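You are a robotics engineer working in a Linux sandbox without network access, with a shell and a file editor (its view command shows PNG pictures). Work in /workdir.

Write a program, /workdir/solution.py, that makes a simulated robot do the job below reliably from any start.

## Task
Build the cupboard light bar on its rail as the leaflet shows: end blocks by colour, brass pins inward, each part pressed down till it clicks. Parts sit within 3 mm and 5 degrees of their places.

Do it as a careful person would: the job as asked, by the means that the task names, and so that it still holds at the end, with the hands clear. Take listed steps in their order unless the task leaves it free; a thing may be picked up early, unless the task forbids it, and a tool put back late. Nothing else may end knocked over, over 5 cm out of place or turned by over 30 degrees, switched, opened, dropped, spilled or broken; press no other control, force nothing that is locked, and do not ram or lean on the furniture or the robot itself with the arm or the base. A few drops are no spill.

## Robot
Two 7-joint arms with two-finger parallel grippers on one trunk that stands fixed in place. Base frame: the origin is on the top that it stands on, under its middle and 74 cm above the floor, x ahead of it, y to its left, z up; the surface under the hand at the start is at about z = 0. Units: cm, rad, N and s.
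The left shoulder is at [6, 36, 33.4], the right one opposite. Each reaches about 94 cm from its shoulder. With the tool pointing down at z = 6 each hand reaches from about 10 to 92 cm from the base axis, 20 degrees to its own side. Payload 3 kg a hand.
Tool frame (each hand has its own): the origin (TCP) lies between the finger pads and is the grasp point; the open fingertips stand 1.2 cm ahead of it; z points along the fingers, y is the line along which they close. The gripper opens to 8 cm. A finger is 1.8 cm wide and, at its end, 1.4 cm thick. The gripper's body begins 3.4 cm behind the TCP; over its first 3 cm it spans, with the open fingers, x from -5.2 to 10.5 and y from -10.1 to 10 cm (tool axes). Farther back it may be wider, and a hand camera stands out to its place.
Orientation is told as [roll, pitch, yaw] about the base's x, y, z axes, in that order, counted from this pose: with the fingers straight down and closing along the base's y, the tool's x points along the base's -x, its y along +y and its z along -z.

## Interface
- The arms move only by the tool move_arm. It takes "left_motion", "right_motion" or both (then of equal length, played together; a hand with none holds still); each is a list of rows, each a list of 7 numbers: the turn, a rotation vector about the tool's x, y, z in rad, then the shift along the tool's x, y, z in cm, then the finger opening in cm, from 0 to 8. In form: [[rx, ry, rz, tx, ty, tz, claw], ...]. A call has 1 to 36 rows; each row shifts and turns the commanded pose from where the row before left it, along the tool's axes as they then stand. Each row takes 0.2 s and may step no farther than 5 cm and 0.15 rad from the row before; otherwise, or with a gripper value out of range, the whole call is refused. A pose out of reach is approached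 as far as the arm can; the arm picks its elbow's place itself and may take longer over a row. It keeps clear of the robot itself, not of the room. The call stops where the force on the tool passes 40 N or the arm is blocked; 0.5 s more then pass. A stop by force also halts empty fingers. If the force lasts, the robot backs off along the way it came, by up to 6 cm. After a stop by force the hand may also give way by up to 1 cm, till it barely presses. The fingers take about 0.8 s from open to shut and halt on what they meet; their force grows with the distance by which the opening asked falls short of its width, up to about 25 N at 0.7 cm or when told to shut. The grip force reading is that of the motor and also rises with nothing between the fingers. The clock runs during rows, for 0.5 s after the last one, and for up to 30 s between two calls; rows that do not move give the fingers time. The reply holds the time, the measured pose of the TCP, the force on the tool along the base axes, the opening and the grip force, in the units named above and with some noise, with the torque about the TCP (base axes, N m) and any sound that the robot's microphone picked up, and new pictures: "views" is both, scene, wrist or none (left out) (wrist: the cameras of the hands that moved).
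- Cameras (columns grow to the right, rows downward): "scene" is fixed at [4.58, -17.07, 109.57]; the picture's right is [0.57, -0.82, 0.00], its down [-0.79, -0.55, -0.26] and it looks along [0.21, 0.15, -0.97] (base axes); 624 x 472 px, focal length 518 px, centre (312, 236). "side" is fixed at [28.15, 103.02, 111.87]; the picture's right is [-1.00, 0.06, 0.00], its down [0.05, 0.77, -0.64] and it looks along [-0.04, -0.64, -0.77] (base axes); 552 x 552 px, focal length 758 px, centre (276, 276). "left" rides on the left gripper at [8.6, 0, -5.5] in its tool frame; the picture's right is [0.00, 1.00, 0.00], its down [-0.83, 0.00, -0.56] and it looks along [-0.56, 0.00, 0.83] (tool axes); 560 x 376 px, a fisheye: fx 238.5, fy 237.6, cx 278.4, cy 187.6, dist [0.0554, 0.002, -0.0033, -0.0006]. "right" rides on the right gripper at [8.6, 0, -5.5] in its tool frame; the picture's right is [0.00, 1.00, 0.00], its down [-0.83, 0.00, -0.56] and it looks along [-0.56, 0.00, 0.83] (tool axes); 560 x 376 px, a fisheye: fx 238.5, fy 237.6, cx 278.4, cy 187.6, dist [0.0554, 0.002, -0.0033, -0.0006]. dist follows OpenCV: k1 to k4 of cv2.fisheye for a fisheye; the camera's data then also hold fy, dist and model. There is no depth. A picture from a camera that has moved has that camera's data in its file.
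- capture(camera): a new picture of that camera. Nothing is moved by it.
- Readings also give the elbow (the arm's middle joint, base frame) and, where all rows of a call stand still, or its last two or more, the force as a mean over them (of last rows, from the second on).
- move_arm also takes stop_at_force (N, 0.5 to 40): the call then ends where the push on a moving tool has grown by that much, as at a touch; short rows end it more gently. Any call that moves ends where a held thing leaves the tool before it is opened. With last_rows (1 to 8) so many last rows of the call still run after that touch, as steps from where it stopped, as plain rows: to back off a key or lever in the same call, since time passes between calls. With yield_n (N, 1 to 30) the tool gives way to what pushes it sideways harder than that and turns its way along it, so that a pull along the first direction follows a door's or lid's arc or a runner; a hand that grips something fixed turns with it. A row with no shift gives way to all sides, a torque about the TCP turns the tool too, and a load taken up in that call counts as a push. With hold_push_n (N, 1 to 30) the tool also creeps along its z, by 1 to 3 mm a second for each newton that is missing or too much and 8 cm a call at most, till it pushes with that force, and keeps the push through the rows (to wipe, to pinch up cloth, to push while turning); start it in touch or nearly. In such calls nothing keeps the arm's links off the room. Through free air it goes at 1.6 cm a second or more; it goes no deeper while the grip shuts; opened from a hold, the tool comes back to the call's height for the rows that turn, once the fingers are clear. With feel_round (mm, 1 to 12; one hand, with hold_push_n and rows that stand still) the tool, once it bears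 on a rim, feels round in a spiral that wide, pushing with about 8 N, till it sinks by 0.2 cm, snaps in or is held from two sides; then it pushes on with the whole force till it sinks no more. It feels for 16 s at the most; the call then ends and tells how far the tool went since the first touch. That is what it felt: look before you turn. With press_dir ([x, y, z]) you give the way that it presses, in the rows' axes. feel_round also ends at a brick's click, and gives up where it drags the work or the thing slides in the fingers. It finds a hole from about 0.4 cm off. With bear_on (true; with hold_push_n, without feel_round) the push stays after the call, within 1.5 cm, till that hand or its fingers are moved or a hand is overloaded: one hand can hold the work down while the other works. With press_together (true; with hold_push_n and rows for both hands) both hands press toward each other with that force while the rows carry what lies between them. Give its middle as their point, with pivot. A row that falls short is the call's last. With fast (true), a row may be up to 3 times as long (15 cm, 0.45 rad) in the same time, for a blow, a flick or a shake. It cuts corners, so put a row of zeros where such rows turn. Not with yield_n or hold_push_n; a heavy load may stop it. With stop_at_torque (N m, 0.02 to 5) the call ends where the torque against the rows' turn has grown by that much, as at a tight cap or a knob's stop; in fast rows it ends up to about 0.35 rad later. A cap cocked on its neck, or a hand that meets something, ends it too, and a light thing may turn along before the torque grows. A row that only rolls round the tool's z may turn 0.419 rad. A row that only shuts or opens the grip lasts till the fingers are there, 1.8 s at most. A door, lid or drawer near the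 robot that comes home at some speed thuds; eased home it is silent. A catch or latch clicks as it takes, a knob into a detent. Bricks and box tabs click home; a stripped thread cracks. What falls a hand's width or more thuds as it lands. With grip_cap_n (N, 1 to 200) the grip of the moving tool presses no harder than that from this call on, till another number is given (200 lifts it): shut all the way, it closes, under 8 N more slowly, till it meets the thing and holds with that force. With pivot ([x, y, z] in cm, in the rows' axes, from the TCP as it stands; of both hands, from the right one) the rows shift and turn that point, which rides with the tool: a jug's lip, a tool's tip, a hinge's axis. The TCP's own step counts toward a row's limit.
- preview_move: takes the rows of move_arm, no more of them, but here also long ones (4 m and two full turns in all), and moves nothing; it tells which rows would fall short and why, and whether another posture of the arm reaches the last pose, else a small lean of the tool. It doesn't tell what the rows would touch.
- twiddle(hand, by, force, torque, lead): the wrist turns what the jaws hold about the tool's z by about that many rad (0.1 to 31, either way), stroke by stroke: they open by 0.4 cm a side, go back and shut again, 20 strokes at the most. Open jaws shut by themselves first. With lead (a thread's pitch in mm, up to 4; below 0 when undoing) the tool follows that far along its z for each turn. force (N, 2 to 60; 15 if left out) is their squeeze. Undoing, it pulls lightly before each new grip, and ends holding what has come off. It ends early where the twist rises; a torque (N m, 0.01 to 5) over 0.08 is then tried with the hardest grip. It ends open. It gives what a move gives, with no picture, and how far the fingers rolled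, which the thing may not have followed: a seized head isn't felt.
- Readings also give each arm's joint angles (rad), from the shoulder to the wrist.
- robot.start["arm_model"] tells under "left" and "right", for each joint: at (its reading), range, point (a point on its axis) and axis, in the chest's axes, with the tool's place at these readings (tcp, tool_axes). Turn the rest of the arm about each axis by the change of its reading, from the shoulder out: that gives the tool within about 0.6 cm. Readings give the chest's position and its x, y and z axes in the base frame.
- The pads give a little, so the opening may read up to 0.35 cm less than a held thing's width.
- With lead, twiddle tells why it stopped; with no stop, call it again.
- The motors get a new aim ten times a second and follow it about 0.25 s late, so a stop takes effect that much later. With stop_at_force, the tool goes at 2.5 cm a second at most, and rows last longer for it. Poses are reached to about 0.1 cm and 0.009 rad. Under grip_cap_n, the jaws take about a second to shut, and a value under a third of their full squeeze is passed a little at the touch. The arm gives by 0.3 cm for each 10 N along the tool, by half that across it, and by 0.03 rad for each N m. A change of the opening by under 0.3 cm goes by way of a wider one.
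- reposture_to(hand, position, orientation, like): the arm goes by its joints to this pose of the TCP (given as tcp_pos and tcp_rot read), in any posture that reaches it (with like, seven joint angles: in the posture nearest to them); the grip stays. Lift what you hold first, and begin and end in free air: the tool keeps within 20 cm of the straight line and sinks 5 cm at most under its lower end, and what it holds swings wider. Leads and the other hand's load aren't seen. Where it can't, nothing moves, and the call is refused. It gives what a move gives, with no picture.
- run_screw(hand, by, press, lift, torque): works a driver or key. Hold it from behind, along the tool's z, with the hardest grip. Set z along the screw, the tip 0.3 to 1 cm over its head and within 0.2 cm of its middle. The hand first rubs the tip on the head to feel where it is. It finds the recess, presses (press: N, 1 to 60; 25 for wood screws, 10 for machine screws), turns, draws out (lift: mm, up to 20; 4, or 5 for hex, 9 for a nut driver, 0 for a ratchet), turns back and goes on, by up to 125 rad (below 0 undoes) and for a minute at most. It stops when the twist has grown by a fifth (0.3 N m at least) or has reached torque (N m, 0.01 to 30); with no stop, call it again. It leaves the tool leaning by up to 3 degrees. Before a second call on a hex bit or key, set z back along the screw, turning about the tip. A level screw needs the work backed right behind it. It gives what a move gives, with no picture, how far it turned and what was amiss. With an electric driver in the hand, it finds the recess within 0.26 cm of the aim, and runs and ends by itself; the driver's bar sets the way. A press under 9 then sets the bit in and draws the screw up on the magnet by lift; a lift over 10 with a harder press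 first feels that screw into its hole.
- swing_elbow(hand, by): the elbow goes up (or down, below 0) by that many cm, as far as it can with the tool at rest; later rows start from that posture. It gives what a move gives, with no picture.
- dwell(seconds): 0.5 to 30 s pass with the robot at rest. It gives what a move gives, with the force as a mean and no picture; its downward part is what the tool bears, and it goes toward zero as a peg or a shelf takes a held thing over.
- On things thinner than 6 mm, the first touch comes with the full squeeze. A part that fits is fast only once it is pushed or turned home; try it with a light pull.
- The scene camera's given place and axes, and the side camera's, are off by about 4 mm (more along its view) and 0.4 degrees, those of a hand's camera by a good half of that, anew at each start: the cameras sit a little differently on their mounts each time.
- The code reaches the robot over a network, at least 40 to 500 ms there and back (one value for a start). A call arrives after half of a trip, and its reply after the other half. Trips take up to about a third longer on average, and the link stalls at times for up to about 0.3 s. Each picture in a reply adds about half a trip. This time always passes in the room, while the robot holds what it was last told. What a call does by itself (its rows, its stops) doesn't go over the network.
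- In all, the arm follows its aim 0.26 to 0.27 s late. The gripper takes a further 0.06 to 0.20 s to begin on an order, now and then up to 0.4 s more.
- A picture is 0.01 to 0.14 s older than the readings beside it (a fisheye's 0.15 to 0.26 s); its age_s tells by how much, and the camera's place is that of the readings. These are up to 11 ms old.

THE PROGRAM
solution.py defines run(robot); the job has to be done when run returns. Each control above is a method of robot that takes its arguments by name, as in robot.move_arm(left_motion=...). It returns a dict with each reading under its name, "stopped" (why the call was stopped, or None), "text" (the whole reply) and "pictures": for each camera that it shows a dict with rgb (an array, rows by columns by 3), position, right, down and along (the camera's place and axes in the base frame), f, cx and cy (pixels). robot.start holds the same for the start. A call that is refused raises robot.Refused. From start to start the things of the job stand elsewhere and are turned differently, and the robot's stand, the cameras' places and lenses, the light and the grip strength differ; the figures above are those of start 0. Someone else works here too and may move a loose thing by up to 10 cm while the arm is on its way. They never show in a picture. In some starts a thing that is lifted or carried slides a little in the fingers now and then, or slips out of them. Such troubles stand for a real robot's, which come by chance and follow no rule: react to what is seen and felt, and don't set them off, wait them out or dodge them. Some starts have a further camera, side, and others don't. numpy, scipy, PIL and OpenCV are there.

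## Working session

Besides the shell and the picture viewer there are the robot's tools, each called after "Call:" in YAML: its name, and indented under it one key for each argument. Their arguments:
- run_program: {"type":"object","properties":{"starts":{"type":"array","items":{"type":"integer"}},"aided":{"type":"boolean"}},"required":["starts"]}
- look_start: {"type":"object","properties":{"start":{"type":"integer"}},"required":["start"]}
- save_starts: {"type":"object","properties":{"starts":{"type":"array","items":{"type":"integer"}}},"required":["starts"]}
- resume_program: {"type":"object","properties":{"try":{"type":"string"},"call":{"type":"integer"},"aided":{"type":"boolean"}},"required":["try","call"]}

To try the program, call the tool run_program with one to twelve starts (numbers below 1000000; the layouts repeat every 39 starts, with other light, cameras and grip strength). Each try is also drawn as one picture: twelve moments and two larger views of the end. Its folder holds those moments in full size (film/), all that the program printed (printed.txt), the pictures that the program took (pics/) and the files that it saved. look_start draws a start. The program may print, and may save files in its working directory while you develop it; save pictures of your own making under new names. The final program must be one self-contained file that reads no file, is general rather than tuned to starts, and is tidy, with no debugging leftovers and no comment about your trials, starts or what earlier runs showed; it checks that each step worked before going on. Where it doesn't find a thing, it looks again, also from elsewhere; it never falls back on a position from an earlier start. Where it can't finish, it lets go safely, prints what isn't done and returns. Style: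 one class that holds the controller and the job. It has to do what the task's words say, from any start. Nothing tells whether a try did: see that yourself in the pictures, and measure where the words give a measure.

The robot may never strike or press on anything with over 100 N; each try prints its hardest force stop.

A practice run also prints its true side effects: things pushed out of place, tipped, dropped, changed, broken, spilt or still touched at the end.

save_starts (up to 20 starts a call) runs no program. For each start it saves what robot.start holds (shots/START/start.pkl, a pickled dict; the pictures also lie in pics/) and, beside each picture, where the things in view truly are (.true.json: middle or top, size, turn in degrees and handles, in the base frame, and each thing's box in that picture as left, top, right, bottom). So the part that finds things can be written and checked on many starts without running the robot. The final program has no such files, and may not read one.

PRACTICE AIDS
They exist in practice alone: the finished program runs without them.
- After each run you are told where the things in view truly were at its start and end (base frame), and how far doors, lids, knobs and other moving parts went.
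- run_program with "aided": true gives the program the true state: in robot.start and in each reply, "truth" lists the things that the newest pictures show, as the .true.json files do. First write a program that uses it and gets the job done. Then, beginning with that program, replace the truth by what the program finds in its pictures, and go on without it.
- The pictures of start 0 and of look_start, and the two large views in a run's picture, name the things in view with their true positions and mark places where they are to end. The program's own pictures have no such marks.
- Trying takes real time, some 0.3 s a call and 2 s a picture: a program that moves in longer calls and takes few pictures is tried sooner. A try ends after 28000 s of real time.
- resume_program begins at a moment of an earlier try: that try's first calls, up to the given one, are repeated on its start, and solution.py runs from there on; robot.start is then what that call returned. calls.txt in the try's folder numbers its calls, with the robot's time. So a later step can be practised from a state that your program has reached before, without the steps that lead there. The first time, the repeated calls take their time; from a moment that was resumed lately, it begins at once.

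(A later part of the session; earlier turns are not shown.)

```bash
cd /workdir/dev; cat sight.py
```

```text
from motion import *
#--
SIZE = {'lamp': (4.95, 1.4, 1.4), 'power block': (2.05, 1.4, 1.4), 'sensor block': (2.05, 1.4, 1.4),
        'link': (1.4, 0.9, 1.4), 'cover': (3.45, 1.8, 2.3), 'rail': (25.25, 2.2, 1.2)}
PLACES = {'lamp': [(u, 0.5, 0) for u in (-15, -5, 5, 15)], 'power block': [(-22.05, 0.5, 0)],
          'sensor block': [(22.05, 0.5, np.pi)], 'link': [(u, 1.9, 0) for u in (-20, -10, 0, 10, 20)],
          'cover': [(u, 0.5, 0) for u in (-15, -5, 5, 15)]}
TINT = {'bright': (.58, .58, .58), 'dark': (-.58, -.58, -.58), 'orange': (.7, 0, -.7), 'red': (.8, -.4, -.4),
        'blue': (-.7, 0, .7), 'any': (0, 0, 0)}
TABLE, ORANGE, RED, BLUE, DARK, WHITE = range(6)
# How much each of these colour classes, and being seen at all, speaks for a kind of part.
LOOKS = {'lamp': (0, 0, 0, 0, 1, 0.9, 0), 'power block': (0, 0, 1, 0, 0.3, 0, 0), 'sensor block': (0, 0, 0, 1, 0.3, 0, 0),
         'link': (0, 1, 0, 0, 0, 0, 0), 'cover': (-0.9, -0.9, -0.9, -0.9, -0.6, 0.1, 0.9)}
OUTLINE, CREASE, PRINT = range(3)
FLAT = (3, 3, 1e-3, 1e-4, 1e-4, 0.3)
FREE = (1, 1, 1, 0.3, 0.3, 0.3)
MOUNT = (0.3, 0.3, 0.4, 0.006, 0.006, 0.006)
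BEVEL = 0.03
SHRINK = 0.2
LEAFLET_SLOPE = 1.65


def ramp(value, low, high):
    return np.clip((value - low) / (high - low), 0, 1)


def outline(kind):
    """Points along the four long edges of a thing's box."""
    length, width, height = SIZE[kind]
    return np.array(list(product(np.linspace(-length, length, int(length) + 2), (-width, width), (0, height))))


def box_edges(low, high, tint, mode, step=0.2):
    """Sample points on a box's edges; each row: point, tangent, the two faces' normals, tint, mode."""
    rows, unit, ends = [], np.eye(3), (low, high)
    for axis, a, b in product(range(2 if mode == PRINT else 3), (0, 1), (1,) if mode == PRINT else (0, 1)):
        i, j = np.delete(range(3), axis)
        count = max(1, int((high[axis] - low[axis] - 0.4) / step + 1.01))
        for along in (low[axis] + high[axis]) / 2 + (np.arange(count) - (count - 1) / 2) * step:
            point = unit[axis] * along + unit[i] * ends[a][i] + unit[j] * ends[b][j]
            rows.append([*point, *unit[axis], *unit[j] * (2 * b - 1), *unit[i] * (2 * a - 1), *TINT[tint], mode])
    return np.array(rows)


def openings(spots, length=0.25, width=0.25):
    """The edges of dark openings in a part's underside."""
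    rows = np.vstack([box_edges((x - length, -width, 0), (x + length, width, 0), 'dark', PRINT, 0.15) for x in spots])
    rows[:, [5, 8, 11]] *= -1
    return rows


def shape_of(kind):
    """The edges by which a thing is fitted to a picture, and the boxes that it fills."""
    length, width, height = np.subtract(SIZE[kind], BEVEL)
    body = ((-length, -width, BEVEL), (length, width, height))
    pin = lambda x: ((x - 0.25, -0.25, 1.4), (x + 0.25, 0.25, 2.15))
    if kind == 'lamp':
        edges = [box_edges(*body, 'dark', OUTLINE, 0.35), box_edges((-3.375, -0.92, 0), (3.375, 0.92, 1.42), 'bright', PRINT)]
        edges += [box_edges((x - 0.255, -0.255, 0), (x + 0.255, 0.255, 1.45), 'orange', PRINT) for x in np.arange(-2, 3) * 1.3]
        return np.vstack(edges + [openings((-3, 3))]), [body, pin(-4.25), pin(4.25)]
    if kind == 'link':
        return np.vstack([box_edges(*body, 'orange', OUTLINE, 0.12), openings((-0.75, 0.75))]), [body]
    if kind == 'cover':
        roof = ((-length, -1.5, 2 + BEVEL), (length, 1.5, height))
        walls = [((-length, y, BEVEL), (length, y + 0.3 - 2 * BEVEL, 2)) for y in (-width, 1.5 + BEVEL)]
        edges = [box_edges(*box, 'any', CREASE) for box in (body, roof, *walls)] + [openings([0], length, 1.5)]
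        return np.vstack([rows[rows[:, 3 + axis] == 1] for rows, axis in zip(edges, (0, 1, 2, 2, 0))]), [body]
    if kind != 'rail':
        edges = np.vstack([box_edges(*body, 'red' if kind == 'power block' else 'blue', CREASE), openings((-1, 1))])
        return edges, [body, pin(1.35), ((-1.75, -0.75, 1.4), (-0.25, 0.75, 2.25))]
    edges = box_edges((-24.7, -2.18, 0), (24.7, 2.18, 0.85), 'bright', OUTLINE, 0.5)
    edges, boxes = [edges[edges[:, 3] == 1]], [((-24.7, y - 0.14, 0), (24.7, y + 0.14, 0.85)) for y in (-2.04, 2.04)]
    for end, tint in ((-1, 'red'), (1, 'blue')):
        boxes.append(((end * 24.97 - 0.25, -width, BEVEL), (end * 24.97 + 0.25, width, height)))
        cap = box_edges(*boxes[-1], tint, OUTLINE)
        edges += [cap[abs(cap[:, 0]) > 24.8], box_edges((end * 22.39 - 2.19, -1.68, 0), (end * 22.39 + 2.19, 1.68, 0.51), tint, PRINT)]
    return np.vstack(edges), boxes


def hidden(eye, points, solids):
    """Which points lie behind one of the boxes, as seen from the eye."""
    out = np.zeros(len(points), bool)
    for frame, boxes in solids:
        origin = (eye - frame[:3, 3]) @ frame[:3, :3]
        rays = (points - eye) @ frame[:3, :3] + 1e-9
        low, high = (np.swapaxes(boxes, 0, 1)[:, :, None] - origin) / rays
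        enter, leave = np.minimum(low, high).max(-1), np.maximum(low, high).min(-1)
        out |= ((enter < leave) & (leave > 0) & ((1 - enter) * np.linalg.norm(rays, axis=1) > 0.15)).any(0)
    return out


class Sight(Motion):
    def __init__(self, robot):
        super().__init__(robot)
        self.shapes = {kind: shape_of(kind) for kind in SIZE}
        self.mounts = {camera: np.eye(4) for camera in ('scene',) + HANDS}
        self.table_hues = {camera: [] for camera in self.mounts}
        self.rail = None
        self.loose = []
        self.seated = []
        self.random = np.random.default_rng(0)

    def look(self, camera):
        return self.view_of(camera, self.robot.capture(camera=camera)['pictures'][camera])

    def view_of(self, camera, picture):
        frame = np.eye(4)
        frame[:3] = np.transpose([picture[key] for key in ('right', 'down', 'along', 'position')])
        lens = (lambda angle: angle * np.polyval([*picture['dist'][::-1], 1], angle * angle)) if picture.get('model') == 'fisheye' else np.tan
        view = SimpleNamespace(camera=camera, frame=frame, rgb=picture['rgb'].astype(np.float32), lens=lens,
                               focal=np.array([picture['f'], picture.get('fy', picture['f'])]), centre=np.array([picture['cx'], picture['cy']]))
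        height, width = view.rgb.shape[:2]
        pixels = np.dstack(np.meshgrid(np.arange(1.5, width, 4), np.arange(1.5, height, 4)))
        flat = (pixels.reshape(-1, 2) - view.centre) / view.focal
        radius = np.linalg.norm(flat, axis=1)
        angle = np.interp(radius, lens(np.linspace(0, 1.5, 300)), np.linspace(0, 1.5, 300))
        rays = np.c_[flat * (np.sin(angle) / radius)[:, None], np.cos(angle)] @ frame[:3, :3].T
        blocked = self.robot_in_view(camera, frame[:3, 3], rays) | (camera in HANDS) & (radius * view.focal[0] > width / 2 - 14)
        view.free = cv2.resize(1 - blocked.reshape(pixels.shape[:2]).astype(np.float32), (width, height))
        ground = frame[0, 3] - rays[:, 0] * frame[2, 3] / np.minimum(rays[:, 2], -1e-3)
        view.colours = self.colours(view, (~blocked & (rays[:, 2] < -0.6) & (ground > 0) & (ground < 52)).reshape(pixels.shape[:2]))
        return view

    def robot_in_view(self, camera, eye, rays):
        balls = [(0, 0, z, 5) for z in range(2, 45, 4)]
        solids = []
        for hand in HANDS:
            centres, radii = self.arm_balls(hand, self.joints(hand)[None])
            balls += [(*centre, radius + 1.5) for centre, radius in zip(centres[0, 2:10], radii[2:10])]
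            balls += [(*self.arms[hand].points[0, :2], z, 9) for z in range(5, 42, 6)]
            half = self.reply[hand + '_opening'] / 2
            boxes = [((-3, -10.5, -11), (3, 10.5, -3.2))] + [((-4.5, -4.5, -30), (4.5, 4.5, -11)), ((-5, -2, -9), (11, 2, -4))] * (hand != camera)
            for side in (-1, 1):
                for (x, y0, z0), (y1, z1) in (((1.0, -0.05, -1.2), (1.4, 1.3)), ((1.2, 0.3, -3.6), (2.8, -0.7))):
                    y0, y1 = sorted((side * (half + y0), side * (half + y1)))
                    boxes.append(((-x, y0, z0), (x, y1, z1)))
            solids.append((self.tool(hand), boxes))
        balls = np.array(balls)
        offsets = balls[:, :3] - eye
        tangents = np.sqrt(np.maximum((offsets ** 2).sum(1) - balls[:, 3] ** 2, 1))
        outside = np.linalg.norm(offsets, axis=1) > balls[:, 3]
        return (rays @ offsets.T > tangents)[:, outside].any(1) | hidden(eye, eye + 200 * rays, solids)

    def colours(self, view, bench):
        """Per pixel, how well it matches each colour class, judged against the table's own colour."""
        rgb = cv2.GaussianBlur(view.rgb, (0, 0), 0.7) + 3
        coarse = cv2.resize(rgb, bench.shape[::-1], interpolation=cv2.INTER_AREA)
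        blueness, light = np.log(coarse[..., 2] / coarse[..., 0]), np.log(coarse.mean(2))
        hues = self.table_hues[view.camera]
        if bench.sum() > 300 and view.frame[2, 3] > 25:
            hue = np.percentile(blueness[bench], 70, method='nearest')
            for _ in range(5):
                hue = blueness[bench & (abs(blueness - hue) < 0.03)].mean()
            hues.append(hue)
        table = abs(blueness - np.median(hues or [0.04])) < 0.035
        table = table & bench if (table & bench).sum() > 50 else table | (table.sum() < 50)
        table &= abs(light - np.percentile(light[table], 50, method='nearest')) < 0.35
        level = np.median(light[table])
        weight = table.astype(np.float32)
        local = level + cv2.GaussianBlur((light - level) * weight, (0, 0), 9) / (cv2.GaussianBlur(weight, (0, 0), 9) + 0.02)
        tone = np.median(coarse[table] / coarse[table].mean(1, keepdims=True), 0)
        red, green, blue = np.moveaxis(rgb / tone / np.exp(cv2.resize(local, rgb.shape[1::-1]))[..., None], -1, 0)
        light, warmth = np.log((red + green + blue) / 3), np.log(red / blue)
        hue = (green - blue) / np.maximum(red - blue, 0.05)
        smooth = cv2.GaussianBlur(warmth, (0, 0), 1.0)
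        vivid, dull = ramp(warmth, 0.35, 0.75), ramp(abs(warmth), 0.5, 0.3)
        return np.dstack([
            ramp(smooth, 0.06, 0.03) * ramp(smooth, -0.16, -0.1) * ramp(light, -0.6, -0.4) * ramp(light, 0.3, 0.2),
            vivid * ramp(hue, 0.2, 0.3) * ramp(hue, 0.54, 0.47), vivid * ramp(hue, 0.27, 0.17) * ramp(light, -1.4, -1.1),
            ramp(warmth, -0.35, -0.6) * ramp(light, -1.3, -1.0), dull * ramp(light, -0.4, -0.7),
            dull * ramp(light, 0.08, 0.24) * ramp(smooth, 0.02, 0.05), np.ones_like(light)]).astype(np.float32) * view.free[..., None]

    def camera_frame(self, view):
        return view.frame @ self.mounts[view.camera]

    def project(self, view, points):
        frame = self.camera_frame(view)
        x, y, z = (frame[:3, :3].T @ (points - frame[:3, 3]).reshape(-1, 3).T)
        radius = np.sqrt(x * x + y * y) + 1e-9
        scale = view.lens(np.minimum(np.arctan2(radius, z), 1.5)) / radius
        return (view.centre + view.focal * np.c_[x * scale, y * scale]).reshape(points.shape[:-1] + (2,))

    @staticmethod
    def sample(image, pixels):
        pixels = pixels.astype(np.float32)
        return cv2.remap(image, pixels[..., 0], pixels[..., 1], cv2.INTER_LINEAR)

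    def top_view(self, views, grid, height):
        """The colour classes on a level plane, averaged over the views; the last channel tells what was seen at all."""
        points = np.dstack([grid, np.full(grid.shape[:2], height)])
        total = 0
        for view in views:
            rays = view.frame[:3, 3] - points
            weight = (rays[..., 2] / np.linalg.norm(rays, axis=2)) ** 4 + 1e-3
            total = total + self.sample(view.colours, self.project(view, points)) * weight[..., None].astype(np.float32)
        return total / (total[..., -1:] + 1e-4)

    @staticmethod
    def match(layers, limit, step):
        """Peaks of a template made of nested rectangles; each layer: map, weight, outer and inner half sizes."""
        reach = int(max(np.hypot(*layer[2]) for layer in layers) / step) + 1
        x, y = np.meshgrid(*[np.arange(-reach, reach + 1) * step] * 2, indexing='ij')
        turns, scores = np.radians(np.arange(0, 180, 10)), []
        for turn in turns:
            u, v = abs(x * np.cos(turn) + y * np.sin(turn)), abs(y * np.cos(turn) - x * np.sin(turn))
            score = 0
            for image, weight, *sizes in layers:
                outer, inner = (ramp(np.minimum(a - u, b - v), -step / 2, step / 2) * (a > 0) for a, b in sizes)
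                score = score + weight * cv2.filter2D(image, -1, (outer - inner) / (outer - inner).sum(), borderType=cv2.BORDER_CONSTANT)
            scores.append(score)
        best = np.max(scores, 0)
        peaks = np.argwhere((best > limit) & (best == ndimage.maximum_filter(best, int(2.5 / step))))
        return sorted(((best[i, j], i, j, turns[np.argmax([s[i, j] for s in scores])]) for i, j in peaks), reverse=True)[:8]

    def candidates(self, views, low, high):
        """Likely poses of things that lie flat in this rectangle of the table, best first."""
        step = 0.25
        grid = np.dstack(np.meshgrid(np.arange(low[0], high[0], step), np.arange(low[1], high[1], step), indexing='ij'))
        foot, top, roof = (self.top_view(views, grid, height) for height in (0.2, 1.35, 2.3))
        found = []
        for kind in PLACES:
            half, none = np.array(SIZE[kind][:2]), (0, 0)
            if kind == 'lamp':
                shade = top[..., DARK] - top[..., WHITE]
                layers = [(shade, 0.7, half, (3.5, 1.0)), (shade, -0.4, (3.3, 0.8), none), (np.minimum(foot, top)[..., DARK], -0.5, half + 0.7, half)]
            else:
                colour = {'link': ORANGE, 'power block': RED, 'sensor block': BLUE, 'cover': WHITE}[kind]
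                image = roof[..., WHITE] if kind == 'cover' else np.minimum(foot, top)[..., colour].copy()
                layers = [(image, 1.3 if 'block' in kind else 1, half, none), (image, -1, half + 0.7, half)]
            layers.append((np.maximum(foot, roof)[..., TABLE], 0.4, half + 1.6, half + 0.6))
            found += [SimpleNamespace(kind=kind, pose=pose(*grid[i, j], yaw=turn), score=score) for score, i, j, turn in self.match(layers, 0.72, step)]
        return found

    def find_pin(self, block, views):
        """Turns a block's frame so that its x points at the brass pin, away from the black knob."""
        if 'block' not in block.kind:
            return
        spots = apply(block.pose, np.array([[(end + dx, dy, 1.8) for dx, dy in product((-0.3, 0, 0.3), repeat=2)] for end in (1, -1)]))
        vote = 0
        for view in views:
            pixels = self.project(view, spots)
            ahead, behind = self.sample(view.rgb, pixels).max(2).mean(1)
            vote += self.sample(view.free, pixels).min() * (ahead - behind) / np.sum((view.frame[:3, 3] - block.pose[:3, 3]) ** 2) ** 2
        block.pose = block.pose @ pose(yaw=np.pi * (vote < 0))

    def find_parts(self, views, low, high, doubt):
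        """The parts that lie flat on the table within this rectangle, the surest first."""
        parts = [part for part in self.candidates(views, low, high) if self.box_gap(self.rail, part.pose[:3, 3]) > 0.1]
< truncated lines 249-262 >
...f.things():
            if thing.kind in (kind, 'rail') or {kind, thing.kind} == {'lamp', 'cover'}:
                rings = self.project(view, apply(thing.pose, outline(thing.kind))).reshape(-1, 4, 2)
                for piece in np.hstack([rings[1:], rings[:-1]]):
                    cv2.fillConvexPoly(known, cv2.convexHull(piece.astype(np.int32)), 1)
        return SimpleNamespace(**{**vars(view), 'colours': np.dstack([image * (1 - 0.35 * known), view.free])})

    def colour_boxes(self, kind, views, spot, reach):
        """Poses near a spot, in any attitude, in which all views show a part's box filled with its colour; best first."""
        step, half = 0.3, np.multiply(SIZE[kind], (1, 1, 0.5))
        across = np.arange(-reach - half[0], reach + half[0], step)
        grid = np.dstack(np.meshgrid(spot[0] + across, spot[1] + across, indexing='ij'))
        cells = np.stack([np.dstack([grid, np.full(grid.shape[:2], z)]) for z in np.arange(step / 2, 8, step)], 2)
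        views = [self.tinted(kind, view) for view in views]
        volume = np.dstack([self.top_view(views, grid, z)[..., 0] for z in cells[0, 0, :, 2]]) ** 2
        for thing in self.things():
            volume[self.box_gap(thing, cells) < 0] = 0
        lattice = np.array(list(product(np.linspace(-1, 1, int(half[0]) + 2), (-1, 0, 1), (-1, 0, 1))))
        lattice = lattice[abs(lattice).max(1) == 1]
        chance = volume.ravel() ** 3 * (abs(cells[..., :2] - spot[:2]).max(-1) < reach).ravel() + 1e-9
        centres = self.random.choice(cells.reshape(-1, 3), 3000, p=chance / chance.sum())
        boxes = pose(*centres.T, *self.random.uniform(-1, 1, (3, 3000)) * ((np.pi,), (1.6 if half[0] < 4 else 0.5,), (np.pi,)))
        for spread in np.geomspace(1, 0.1, 12):
            inside, around = (ndimage.map_coordinates(volume, np.moveaxis(apply(boxes, lattice * (half + margin)) - cells[0, 0, 0], -1, 0) / step, order=1).mean(1)
                              for margin in (-0.2, 0.5))
            order = np.argsort(0.5 * around - inside)
            kept = order[:1]
            while len(kept) < 12:
                alike = abs(abs(np.linalg.inv(boxes[kept[-1]]) @ boxes[order])[:, :3] - np.eye(4)[:3]) @ (1, 1, 1, 0.4)
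                order = order[alike.max(1) > 0.6]
                kept = np.r_[kept, order[:1] if len(order) else kept[:1]]
            best = boxes[kept]
            jitter = self.random.normal(size=(6, 100, 1)) * spread * np.array([0.6, 0.6, 0.6, 0.5, 0.8 / half[0], 0.8 / half[0]])[:, None, None]
            boxes = np.concatenate([best, (best @ pose(*jitter)).reshape(-1, 4, 4)])
        return best

    def find_tumbled(self, kind, views, spot):
        """The part of this kind that lies near the spot in whatever attitude; None if there is none."""
        centre, parts, mounts = pose(z=SIZE[kind][2] / 2), [], self.mounts
        rolls = pose(roll=np.arange(4) * np.pi / 2)
        boxes = (self.colour_boxes(kind, views, spot, 4)[:, None] @ rolls).reshape(-1, 4, 4)
        for _ in range(3):
            for box in boxes:
                parts.append(SimpleNamespace(kind=kind, pose=box @ np.linalg.inv(centre)))
                self.fit(parts[-1:], views, (0.6, 0.4, 0.2, 0.15), [FREE])
            best = max(parts, key=lambda part: part.evidence)
            best.rival = max(part.evidence for part in parts if part.pose[:3,2]@best.pose[:3,2]<.8)
            self.mounts, parts = dict(mounts), [best]
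            self.fit(parts, views, (0.2, 0.15), [FREE], HANDS, 0.15)
            jitter = pose(*self.random.normal(size=(6, 4, 1)) * np.array([0.5, 0.3, 0.4, 0.4, 0.08, 0.08])[:, None, None] * [[0], [1], [1], [1]])
            boxes = (best.pose @ centre @ jitter @ rolls).reshape(-1, 4, 4)
        self.find_pin(best, views)
        self.mounts = mounts
        return best

    def things(self):
        """All that is known to lie on the table or to sit on the rail."""
        return self.loose + [self.rail] + [SimpleNamespace(kind=part.kind, pose=self.rail.pose @ part.place) for part in self.seated]

    def model(self, thing):
        """Edges and boxes of a thing; the rail's include the parts that sit on it."""
        edges, boxes = self.shapes[thing.kind]
        for part in self.seated if thing.kind == 'rail' else ():
            more, solids = self.shapes[part.kind]
            more = more.copy()
            more[:, :3] = apply(part.place, more[:, :3])
            more[:, 3:12] = (more[:, 3:12].reshape(-1, 3) @ part.place[:3, :3].T).reshape(-1, 9)
            edges, boxes = np.vstack([edges, more]), boxes + list(np.sort(apply(part.place, np.array(solids)), 1))
        return edges, boxes

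    def edges(self, view, frame, edges, solids, reach):
        """Finds a model's edges in a picture: points, the pixel miss across each, its gradient in space, a weight,
        and whether it is on the outline."""
        camera = self.camera_frame(view)
        points = apply(frame, edges[:, :3])
        toward = (camera[:3, 3] - points) @ frame[:3, :3]
        distance = np.linalg.norm(toward, axis=1)
        first, second = (edges[:, 6:9] * toward).sum(1) > 0, (edges[:, 9:12] * toward).sum(1) > 0
        outline = np.where(edges[:, 15] == PRINT, first, first != second)
        pixels = self.project(view, points)
        keep = (outline | first & (edges[:, 15] == CREASE)) & (self.sample(view.free, pixels[None])[0] > 0.99)
        keep &= (pixels > 4).all(1) & (pixels < np.subtract(view.free.shape[::-1], 5)).all(1) & (distance < view.focal[0] / 3)
        keep[keep] = ~hidden(camera[:3, 3], points[keep], solids)
        if keep.sum() < 4:
            return None
        edges, points, pixels, distance, first, outline = (a[keep] for a in (edges, points, pixels, distance, first, outline))
        slope = np.stack([self.project(view, points + 0.01 * axis) - pixels for axis in np.eye(3)], -1) / 0.01
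        along = np.einsum('nij,nj->ni', slope, edges[:, 3:6] @ frame[:3, :3].T)
        along /= np.linalg.norm(along, axis=1, keepdims=True) + 1e-9
        across = along[:, ::-1] * (1, -1)
        inward = -np.where(first[:, None], edges[:, 9:12], edges[:, 6:9]) @ frame[:3, :3].T
        across *= np.sign(np.einsum('ni,nij,nj->n', across, slope, inward) + 1e-12)[:, None]
        span = np.clip(reach * view.focal[0] / distance, 1.6, 16)[:, None]
        offsets = np.arange(-np.ceil(span.max()) - 2, np.ceil(span.max()) + 2.1, 0.5)
        line = pixels[:, None] + offsets[:, None] * across[:, None]
        profile = np.mean([self.sample(view.rgb, line + shift * along[:, None]) for shift in (-1, 0, 1)], 0)
        change = ndimage.gaussian_filter1d(profile, 1.3, axis=1, order=1, mode='nearest') * 2
        tint = edges[:, None, 12:15] * outline[:, None, None]
        strength = np.where(tint.any(2), (change * tint).sum(2), np.linalg.norm(change, axis=2))
        peak = (strength == ndimage.maximum_filter1d(strength, 3)) & (abs(offsets) <= span) & (strength > 2)
        score = peak * strength * np.exp(-(offsets / span) ** 2)
        index = np.clip(score.argmax(1), 1, len(offsets) - 2)
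        before, middle, after = (strength[np.arange(len(index)), index + k] for k in (-1, 0, 1))
        miss = offsets[index] + np.clip(0.25 * (before - after) / np.minimum(before - 2 * middle + after, -1e-6), -0.5, 0.5)
        weight = peak.any(1) * ramp(middle, 0, 12) * np.where(outline, 1, 0.6)
        return points, miss, np.einsum('ni,nij->nj', across, slope), weight, outline & (edges[:, 15] != PRINT)

    def fit(self, things, views, reaches=(0.6, 0.3, 0.15, 0.1), freedom=None, calibrate=(), doubt=1.0):
        """Moves things (and the named cameras' mounts) till their edges match the pictures, and sets their support.
        Each has a seventh unknown: by how many pixels blur and rounded edges make it look smaller."""
        models = [self.model(thing) for thing in things]
        origins = [thing.pose for thing in things] + [self.mounts[camera] for camera in calibrate]
        prior = np.array(list(freedom or [FLAT] * len(things)) + [doubt * np.array(MOUNT)] * len(calibrate))
        prior = np.diag((0.5 / np.c_[prior, np.full(len(prior), SHRINK)].ravel()) ** 2)
        state = np.zeros((len(origins), 7))
        for reach in reaches:
            solids = [(thing.pose, boxes) for thing, (_, boxes) in zip(things, models)]
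            parts = [(np.zeros((0, state.size)), [], [], [])]
            for view, (index, thing) in product(views, enumerate(things)):
                found = self.edges(view, thing.pose, models[index][0], solids if len(things) < 4 else solids[index:index + 1], reach)
                if found:
                    points, miss, gradient, weight, outline = found
                    rows = np.zeros((len(points), *state.shape))
                    rows[:, index, 6] = outline
                    movers = [(index, thing.pose, 1)]
                    if view.camera in calibrate:
                        movers.append((len(things) + calibrate.index(view.camera), self.camera_frame(view), -1))
                    for slot, frame, sign in movers:
                        rows[:, slot, :6] = sign * np.hstack([gradient @ frame[:3, :3], np.cross(points - frame[:3, 3], gradient) @ frame[:3, :3]])
                    parts.append((rows.reshape(len(points), -1), miss, weight, np.full(len(points), index)))
            rows, miss, weight, owner = (np.concatenate(column) for column in zip(*parts))
            left = miss
            for scale in (3, 1.5, 1, 0.7, 0.5)[0 if reach > 0.2 else 1:]:
                weighted = rows.T * weight ** 2 / (1 + (left / scale) ** 2)
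                change = np.linalg.solve(weighted @ rows + prior, weighted @ miss - prior @ state.ravel())
                left = miss - rows @ change
            state[:, :6] += change.reshape(state.shape)[:, :6]
            moved = [origin @ pose(*shift[:6]) for origin, shift in zip(origins, state)]
            self.mounts.update(zip(calibrate, moved[len(things):]))
            for thing, frame in zip(things, moved):
                thing.pose = frame
        for index, thing in enumerate(things):
            own = owner == index
            hits = ((abs(left) < 0.8) & (weight > 0.15))[own].sum()
            thing.support, thing.evidence = hits / max(own.sum(), 20), hits - own.sum() / 2

    def find_rail(self, views):
        """The rail, known by its red and its blue end; None if these views don't show it."""
        step = 0.4
        grid = np.dstack(np.meshgrid(np.arange(0, 70, step), np.arange(-90, 120, step), indexing='ij'))
        top = self.top_view(views, grid, 0.6)
        ends = []
        for colour in (RED, BLUE):
            image = cv2.GaussianBlur(top[..., colour], (0, 0), 1.2 / step)
            peaks = (image > 0.2) & (image == ndimage.maximum_filter(image, 9))
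            ends.append(grid[peaks][np.argsort(-image[peaks])[:6]])
        rails = []
        for red, blue in product(*ends):
            if abs(np.linalg.norm(blue - red) - 45.3) < 2:
                rails.append(SimpleNamespace(kind='rail', pose=pose(*(red + blue) / 2, yaw=np.arctan2(*(blue - red)[::-1]))))
                self.fit(rails[-1:], views, (1.0, 0.6, 0.3))
        return max((rail for rail in rails if rail.support > 0.3), key=lambda rail: rail.support, default=None)

    def table_seen(self, views, points):
        """For each point, whether some view sees the bare table through it."""
        seen = np.zeros(len(points), bool)
        for view in views:
            open_ = np.flatnonzero(~seen & (points[:, 2] < view.frame[2, 3] - 3))
            pixels = np.rint(self.project(view, points[open_])).astype(int)
            table = np.pad(cv2.erode(view.colours[..., TABLE], np.ones((2, 2))) > 0.6, 1)
            seen[open_] = table[tuple(np.clip(pixels[:, ::-1] + 1, 0, np.subtract(table.shape, 1)).T)]
        return seen

    def find_wall(self, views):
        """The wall stands where the table that is seen ends."""
        grid = np.stack(np.meshgrid(np.arange(0, 100, 0.5), np.arange(-60, 100, 1.), [0.], indexing='ij'), -1)
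        counts = self.table_seen(views, grid.reshape(-1, 3)).reshape(grid.shape[:2]).sum(1)
        self.wall = 0.5 * np.argmax(np.r_[np.ones(90), counts[90:] >= 6, 0] == 0)

    def map_room(self, views):
        """Carves away all space through which the table was seen; what is left may be occupied."""
        self.corner = np.array([0, self.rail.pose[1, 3] - 70, CELL])
        shape = (int(self.wall / CELL) + 4, int(140 / CELL), int(CLUTTER_HEIGHT / CELL))
        cells = self.corner + CELL * np.moveaxis(np.indices(shape, np.float32), 0, -1)
        ground = cells[:, :, 0]
        allowed = (self.body_gap(ground) > 3) & (ground[..., 0] > 3)
        for thing in [self.rail] + self.loose:
            allowed &= self.box_gap(thing, ground) > 1.3
        solid = np.zeros(shape, bool)
        for level in range(shape[2]):
            solid[allowed, level] = ~self.table_seen(views, cells[allowed, level])
            solid[..., level] = ndimage.binary_opening(solid[..., level], np.ones((2, 2)))
            allowed = solid[..., level].copy()
            if level % 3:
                allowed[1:] |= solid[:-1, :, level]
        self.add_leaflet(solid, cells)
        self.field = (ndimage.distance_transform_edt(~solid) * CELL - CELL / 2).astype(np.float32)

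    def add_leaflet(self, solid, cells):
        """No view carves the space above the leaning leaflet, so it is put in as a slope from its long straight foot."""
        x, y, ground = cells[:, 0, 0, 0], cells[0, :, 0, 1], solid[..., 0]
        deep = ndimage.uniform_filter1d(ground.astype(float), int(7 / CELL), axis=0, origin=-int(3.5 / CELL))
        deep = ground & (deep > 0.75) & (x > self.rail.pose[0, 3] + 5)[:, None]
        front = x[deep.argmax(0)]
        rows = deep.any(0) & (front < self.wall - 10) & (abs(y - self.rail.pose[1, 3]) < 36)
        lines = np.array(list(product(np.arange(-0.3, 0.3, 0.01), np.arange(20, 70, 0.5))))
        hits = rows & (abs(lines[:, :1] * (y - y.mean()) + lines[:, 1:] - front) < 0.6)
        rows = hits[hits.sum(1).argmax()]
        if rows.sum() * CELL > 25:
            depth = cells[..., 0] - np.polyval(np.polyfit(y[rows], front[rows], 1), cells[..., 1])
            aside = abs(cells[..., 1] - np.median(y[rows]))
            under = cells[..., 2] < LEAFLET_SLOPE * (depth + 0.6)
            solid &= under | (aside > 25) | (depth < -1)
            solid |= under & (aside < 20) & (cells[..., 2] < CLUTTER_HEIGHT - 1)

    def box_gap(self, thing, points):
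        length, width, height = SIZE[thing.kind]
        height = height if thing.kind in ('rail', 'link') else 2.3
        local = (points - thing.pose[:3, 3]) @ thing.pose[:3, :3] - (0, 0, height / 2)
        outside = abs(local) - (length, width, height / 2)
        return np.linalg.norm(np.maximum(outside, 0), axis=-1) + np.minimum(outside.max(-1), 0)
```

```bash
cd /workdir/dev; sed -n 245,268p sight.py; echo ------; cat plan.py
```

```text
    def find_parts(self, views, low, high, doubt):
        """The parts that lie flat on the table within this rectangle, the surest first."""
        parts = [part for part in self.candidates(views, low, high) if self.box_gap(self.rail, part.pose[:3, 3]) > 0.1]
        if parts:
            self.fit(parts + [self.rail], views, (0.6, 0.4, 0.25, 0.15, 0.1), calibrate=('scene',) + HANDS, doubt=doubt)
        found = []
        for part in sorted(parts, key=lambda part: -part.support - part.score):
            if part.support > 0.5 and all(self.box_gap(other, part.pose[:3, 3]) > 0.1 for other in found):
                found.append(part)
                self.find_pin(part, views)
        return found

    def tinted(self, kind, view):
        """The view with a single colour class, that of a kind of part; it counts less where a known thing may be its cause."""
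        image = cv2.morphologyEx(np.clip(view.colours @ np.float32(LOOKS[kind]), 0, 1), cv2.MORPH_CLOSE, np.ones((7, 7)))
        known = np.zeros_like(image)
        for thing in self.things():
            if thing.kind in (kind, 'rail') or {kind, thing.kind} == {'lamp', 'cover'}:
                rings = self.project(view, apply(thing.pose, outline(thing.kind))).reshape(-1, 4, 2)
                for piece in np.hstack([rings[1:], rings[:-1]]):
                    cv2.fillConvexPoly(known, cv2.convexHull(piece.astype(np.int32)), 1)
        return SimpleNamespace(**{**vars(view), 'colours': np.dstack([image * (1 - 0.35 * known), view.free])})

------
from sight import *
#--
ENTRY = {'lamp': 0.6, 'power block': 0.6, 'sensor block': 0.6, 'link': 0.8, 'cover': 1.4}
TIP_HEIGHT = {'cover': 1.0, 'rail': 0.2}
PLAY = 0.9
CARRY_HEIGHT = 4.1
LOOK_HEIGHT = 5.5


def shortfall(gap, least, wanted):
    """The price of a clearance: nothing from the wanted one up, endless below the least."""
    return np.where(gap < least, np.inf, 6 * (np.maximum(0, wanted - gap) / (wanted - least)) ** 2)


def cheapest(cost, count):
    order = np.argsort(cost)[:count]
    return order[np.isfinite(cost[order])]


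class Plan(Sight):
    def __init__(self, robot):
        super().__init__(robot)
        self.shunned = []

    def outline(self, kind):
        length, width, _ = SIZE[kind]
        return np.array([(x, y, 0.6) for x in np.linspace(-length, length, int(length) + 2) for y in (-width, width)])

    def grips(self, kind, awkward):
        """Ways to take a thing. Each has the tool's pose in the thing's frame before and after the fingers have
        drawn it to their middle, the opening to come with, the width between the pads, and a price."""
        length, width, _ = SIZE[kind]
        loose = awkward and kind != 'rail'
        turn, slide, pitch, roll, skew, side = np.array(list(product(
            (0, 2, 1, -1) if loose and length < 3.6 else (0, 2), (0, 1, -1, 2, -2) if awkward else (0, 1, -1),
            (0, 0.25, -0.2, 0.5) + (0.7, -0.38) * loose, (0,) + (0.15, -0.15) * loose,
            (0,) + (0.35, -0.35) * loose, (0,) + (1, -1) * loose))).T
        half, other = np.where(turn % 2, length, width), np.where(turn % 2, width, length)
        span = half / np.cos(skew) + 1.2 * abs(np.tan(skew))
        opening = np.where(side, 8, 2 * span + PLAY)
        tips = np.array(list(product((-0.9, 0.9), (-1, 1), (1.2,)))) * np.c_[opening * 0 + 1, opening / 2 + 1.4, opening * 0 + 1][:, None]
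        lean = pose(roll=roll, pitch=pitch) @ DOWN
        height = np.where(roll, 0.2, TIP_HEIGHT.get(kind, 0.6)) - apply(lean, tips)[..., 2].min(1)
        base = pose(z=height, yaw=turn * np.pi / 2) @ pose(slide * (other * 0.3 if kind != 'rail' else 5))
        price = 1.2 * abs(slide) + 7 * abs(pitch) + 40 * abs(roll) + 2 * (turn % 2) + 12 * abs(skew) + 5 * abs(side)
        keep = (opening <= 8) & ~((side != 0) & ((roll != 0) | (span > 2.8)))
        before = base @ pose(yaw=skew) @ pose(y=side * (3.55 - span)) @ lean
        return before[keep], (base @ lean)[keep], opening[keep], 2 * half[keep], price[keep]

    def stance_cost(self, tools, openings, but):
        """The price of the room that the hand has in these poses; the things named in but don't count."""
        centres, radii = self.hand_balls(tools, openings)
        room, body = self.hand_gaps(tools, openings)
        things = np.full(room.shape, 9.)
        for thing in self.loose + [self.rail]:
            if not any(thing is one for one in but):
                near = self.box_gap(thing, tools[..., :3, 3]) < 15
                things[near] = np.minimum(things[near], (self.box_gap(thing, centres[near]) - radii).min(-1))
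        table = (centres[..., 8:, 2] - radii[8:]).min(-1)
        return shortfall(room, 0.3, 3) + shortfall(body, 0.1, 2) + shortfall(things, -0.1, 0.6) + shortfall(table, 0.4, 1.5)

    def posture_cost(self, hand, q):
        room, body = self.gaps(hand, q, 4, with_hand=False)
        return self.strain(hand, q) + shortfall(room, 0.2, 2) + shortfall(body, -0.3, 1.5)

    def reach_cost(self, hand, tools):
        q, good = self.postures(hand, tools)
        cost = np.where(good, self.posture_cost(hand, q), np.inf).reshape(len(tools), -1).min(1)
        return cost + np.maximum(0, -tools[:, 1, 3] * SIDE[hand] - 8) / 20

    def blind_cost(self, tools):
        """Along a bare stretch of the rail the camera finds nothing to measure from."""
        marks = np.array([-23, 23] + [part.place[0, 3] for part in self.seated])
        camera = (np.linalg.inv(self.rail.pose) @ tools @ np.r_[CAMERA, 1])[..., 0]
        return 5.0 * (abs(camera[..., None] - marks).min(-1) > 5)

    def pairings(self, hand, thing, goals, prices, awkward):
        """Grips and goals for a thing, priced by the two ends of the way alone."""
        before, after, openings, widths, cost = self.grips(thing.kind, awkward)
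        picks = thing.pose @ before
        cost = cost + self.stance_cost(picks, openings, [thing])
        cost += sum(6 * (np.linalg.norm(picks - pick, axis=(1, 2)) < 2) for other, pick in self.shunned if other == hand)
        chosen = cheapest(cost, 200)
        cost[chosen] += self.reach_cost(hand, picks[chosen]) if len(chosen) else 0
        for index in chosen[cheapest(cost[chosen], 14)]:
            drops = goals @ after[index]
            total = cost[index] + prices + np.linalg.norm((drops - picks[index])[:, :2, 3], axis=-1) / 30 + 0.7 * (hand != self.busy)
            total += self.stance_cost(drops, widths[index] + PLAY, [thing] + [self.rail] * (not awkward)) + (0 if awkward else self.blind_cost(drops))
            for goal in cheapest(total, 6):
                yield SimpleNamespace(cost=total[goal], hand=hand, thing=thing, pick=picks[index], grip=after[index],
                                      opening=openings[index], width=widths[index], goal=goals[goal])

    def routes(self, plan):
        """The plan with its best way through the air, once for either sense of the turn."""
        along = np.linspace(0, 1, 28)
        start = plan.pick @ np.linalg.inv(plan.grip)
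        turn = wrap(heading(plan.goal) - heading(start))
        line = start[:2, 3] + along[:, None] * (plan.goal - start)[:2, 3]
        dragged = plan.thing is self.rail
        choices = [(0, 0, 0.)] if dragged else product((0, 3, -3, 7, -7, 13), (0, 0.25), (0, 7))
        bulge, delay, extra = np.array(list(choices)).T[..., None]
        swell = np.minimum(1, 5 * np.minimum(along, 1 - along))
        for angle in (turn, turn - 2 * np.pi * np.sign(turn)):
            if abs(angle) > (1 if dragged else 5):
                continue
            frames = pose(line[:, 0] + bulge * swell, line[:, 1], (0.05 if dragged else CARRY_HEIGHT) + extra * swell,
                          yaw=heading(start) + angle * ramp(along, delay, 1 - delay))
            room, body = (gap.min(-1) for gap in self.hand_gaps(frames @ plan.grip, plan.width))
            load = apply(frames, self.outline(plan.thing.kind))
            room = np.minimum(room, self.room_gap(load).min((1, 2)))
            over_rail = (abs(apply(np.linalg.inv(self.rail.pose), frames[..., :3, 3])[..., 1]) < 4).mean(1) * np.linalg.norm(line[-1] - line[0])
            cost = shortfall(room, 0.3, 2.5) + shortfall(body, 0.1, 1.5) + (abs(bulge) / 10 + extra / 2 + delay / 2)[:, 0] + over_rail / 10
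            if np.isfinite(cost.min()):
                yield SimpleNamespace(**{**vars(plan), 'route': frames[cost.argmin()] @ plan.grip, 'cost': plan.cost + cost.min() + abs(angle) / 3})

    def with_postures(self, hand, plans):
        """Completes plans by the posture in which the arm best follows their way; drops those that it can't follow."""
        paths = np.array([[raised(plan.pick, LOOK_HEIGHT), plan.pick, *plan.route, plan.goal @ plan.grip] for plan in plans])
        starts, costs = [], []
        for sense in (1, -1):
            q, good = self.postures(hand, paths[:, ::sense][:, 0])
            start, cost = np.zeros_like(q), np.full(len(q), np.inf)
            if good.any():
                track, followed = self.follow(hand, q[good], np.repeat(paths[:, ::sense], len(POSTURES), 0)[good])
                start[good], cost[good] = track[:, ::sense][:, 0], np.where(followed, self.posture_cost(hand, track).max(1), np.inf)
            starts.append(start.reshape(len(plans), -1, 7))
            costs.append(cost.reshape(len(plans), -1))
        for plan, start, cost in zip(plans, np.hstack(starts), np.hstack(costs)):
            if np.isfinite(cost.min()):
                plan.posture, plan.cost = start[cost.argmin()], plan.cost + cost.min() - plan.reach
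                yield plan

    def plans(self, things, goals, prices=0, awkward=False):
        """Plans that carry one of the things to one of the goals, the cheapest first."""
        queue, ready = [], []
        for hand in HANDS:
            pairings = [plan for thing in things for plan in self.pairings(hand, thing, goals, prices, awkward)]
            pairings = sorted(pairings, key=lambda plan: plan.cost)[:120]
            for plan, reach in zip(pairings, self.reach_cost(hand, np.array([plan.goal @ plan.grip for plan in pairings])) if pairings else ()):
                plan.reach, plan.cost = reach / 2, plan.cost + reach
                queue += [plan] * bool(np.isfinite(reach))
        queue = sorted(queue, key=lambda plan: plan.cost)[:96]
        while queue:
            batch, queue = [routed for plan in queue[:12] for routed in self.routes(plan)], queue[12:]
            for hand in {plan.hand for plan in batch}:
                ready += self.with_postures(hand, [plan for plan in batch if plan.hand == hand])
            ready.sort(key=lambda plan: plan.cost)
            while ready and (not queue or ready[0].cost < queue[0].cost + 3):
                yield ready.pop(0)

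    def free_places(self, kind):
        places = [pose(u, 0, z, yaw=yaw) for u, z, yaw in PLACES[kind]]
        return [place for place in places if not any(part.kind == kind and abs(part.place[0, 3] - place[0, 3]) < 1 for part in self.seated)]

    def leeway(self, place):
        """The way along the rail (1, -1 or 0) in which a part that comes down between the lamps has no neighbour."""
        apart = np.array([place[0, 3] - part.place[0, 3] for part in self.seated if part.kind == 'lamp'])
        return np.sign(apart[(abs(apart) > 6) & (abs(apart) < 11)]).sum()

    def mounting_plans(self, parts):
        kind = parts[0].kind
        places = np.array([place @ pose(yaw=flip) for place in self.free_places(kind) for flip in (0, np.pi)[:1 if 'block' in kind else 2]])
        return self.plans(parts, self.rail.pose @ places, np.array([2.0 * (kind == 'lamp' and not self.leeway(place)) for place in places]))

    def shifting_plans(self, parts, rail):
        """Plans that lay a part on a free spot of the table, clear of the rail also in this pose, where it is easy to take."""
        kind = parts[0].kind
        middle = self.rail.pose[1, 3]
        x, y, yaw = np.meshgrid(np.arange(14, self.wall - 15, 2.), middle + np.arange(-36, 37, 2.), np.arange(8) * np.pi / 4)
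        spots = pose(x.ravel(), y.ravel(), yaw=yaw.ravel())
        rims = apply(spots, self.outline(kind))
        gaps = [self.box_gap(thing, rims) for thing in self.loose + [self.rail, rail]] + [self.room_gap(rims) - 1]
        spots = spots[np.min(gaps, (0, 2)) > 2.3]
        prices = np.minimum(self.stance_cost(spots[:, None] @ pose(z=2, yaw=np.array([0, np.pi])) @ DOWN, 5, []), 8).sum(1)
        prices += sum(np.maximum(0, 32 - np.linalg.norm(spots[:, :2, 3] - arm.points[0, :2], axis=1)) / 3 for arm in self.arms.values())
        targets = np.array([(rail.pose @ place)[:2, 3] for place in self.free_places(kind)])
        prices += np.linalg.norm(spots[:, None, :2, 3] - targets, axis=-1).min(1) / 10
        best = cheapest(prices, 120)
        return self.plans(parts, spots[best], prices[best], awkward=True)

    def rail_cost(self, frames):
        """For poses of the rail, the price of the room that the hand has at the tightest of the places still free."""
        grips = pose(z=2, yaw=np.array([0, np.pi])) @ DOWN
        places = np.array([place for kind in PLACES for place in self.free_places(kind)])
        room, body = self.hand_gaps(frames[:, None, None] @ places[:, None] @ grips, 4)
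        tight = (np.maximum(0, 2 - room) + np.maximum(0, 2 - body)).min(2).max(1)
        rims = apply(frames, self.outline('rail'))
        return tight + 3 * np.maximum(0, 1.5 - np.minimum(self.room_gap(rims), self.body_gap(rims)).min(1))

    def better_rail_pose(self):
        """Where to draw the rail to if it lies too near the robot or the clutter for the hand; None if it lies well."""
        now = self.rail_cost(self.rail.pose[None])[0]
        if now < 1.2:
            return None
        shifts = np.array([shift for shift in product(np.arange(-4.4, 4.5, 0.8), np.arange(-3, 3.1, 1.5), np.arange(-0.3, 0.31, 0.05)) if np.hypot(*shift[:2]) < 4.5])
        frames = pose(*(self.rail.pose[:2, 3] + shifts[:, :2]).T, yaw=heading(self.rail.pose) + shifts[:, 2])
        cost = self.rail_cost(frames) + np.hypot(*shifts[:, :2].T) / 15 + abs(shifts[:, 2])
        return frames[cost.argmin()] if cost.min() < now - 0.4 else None
```

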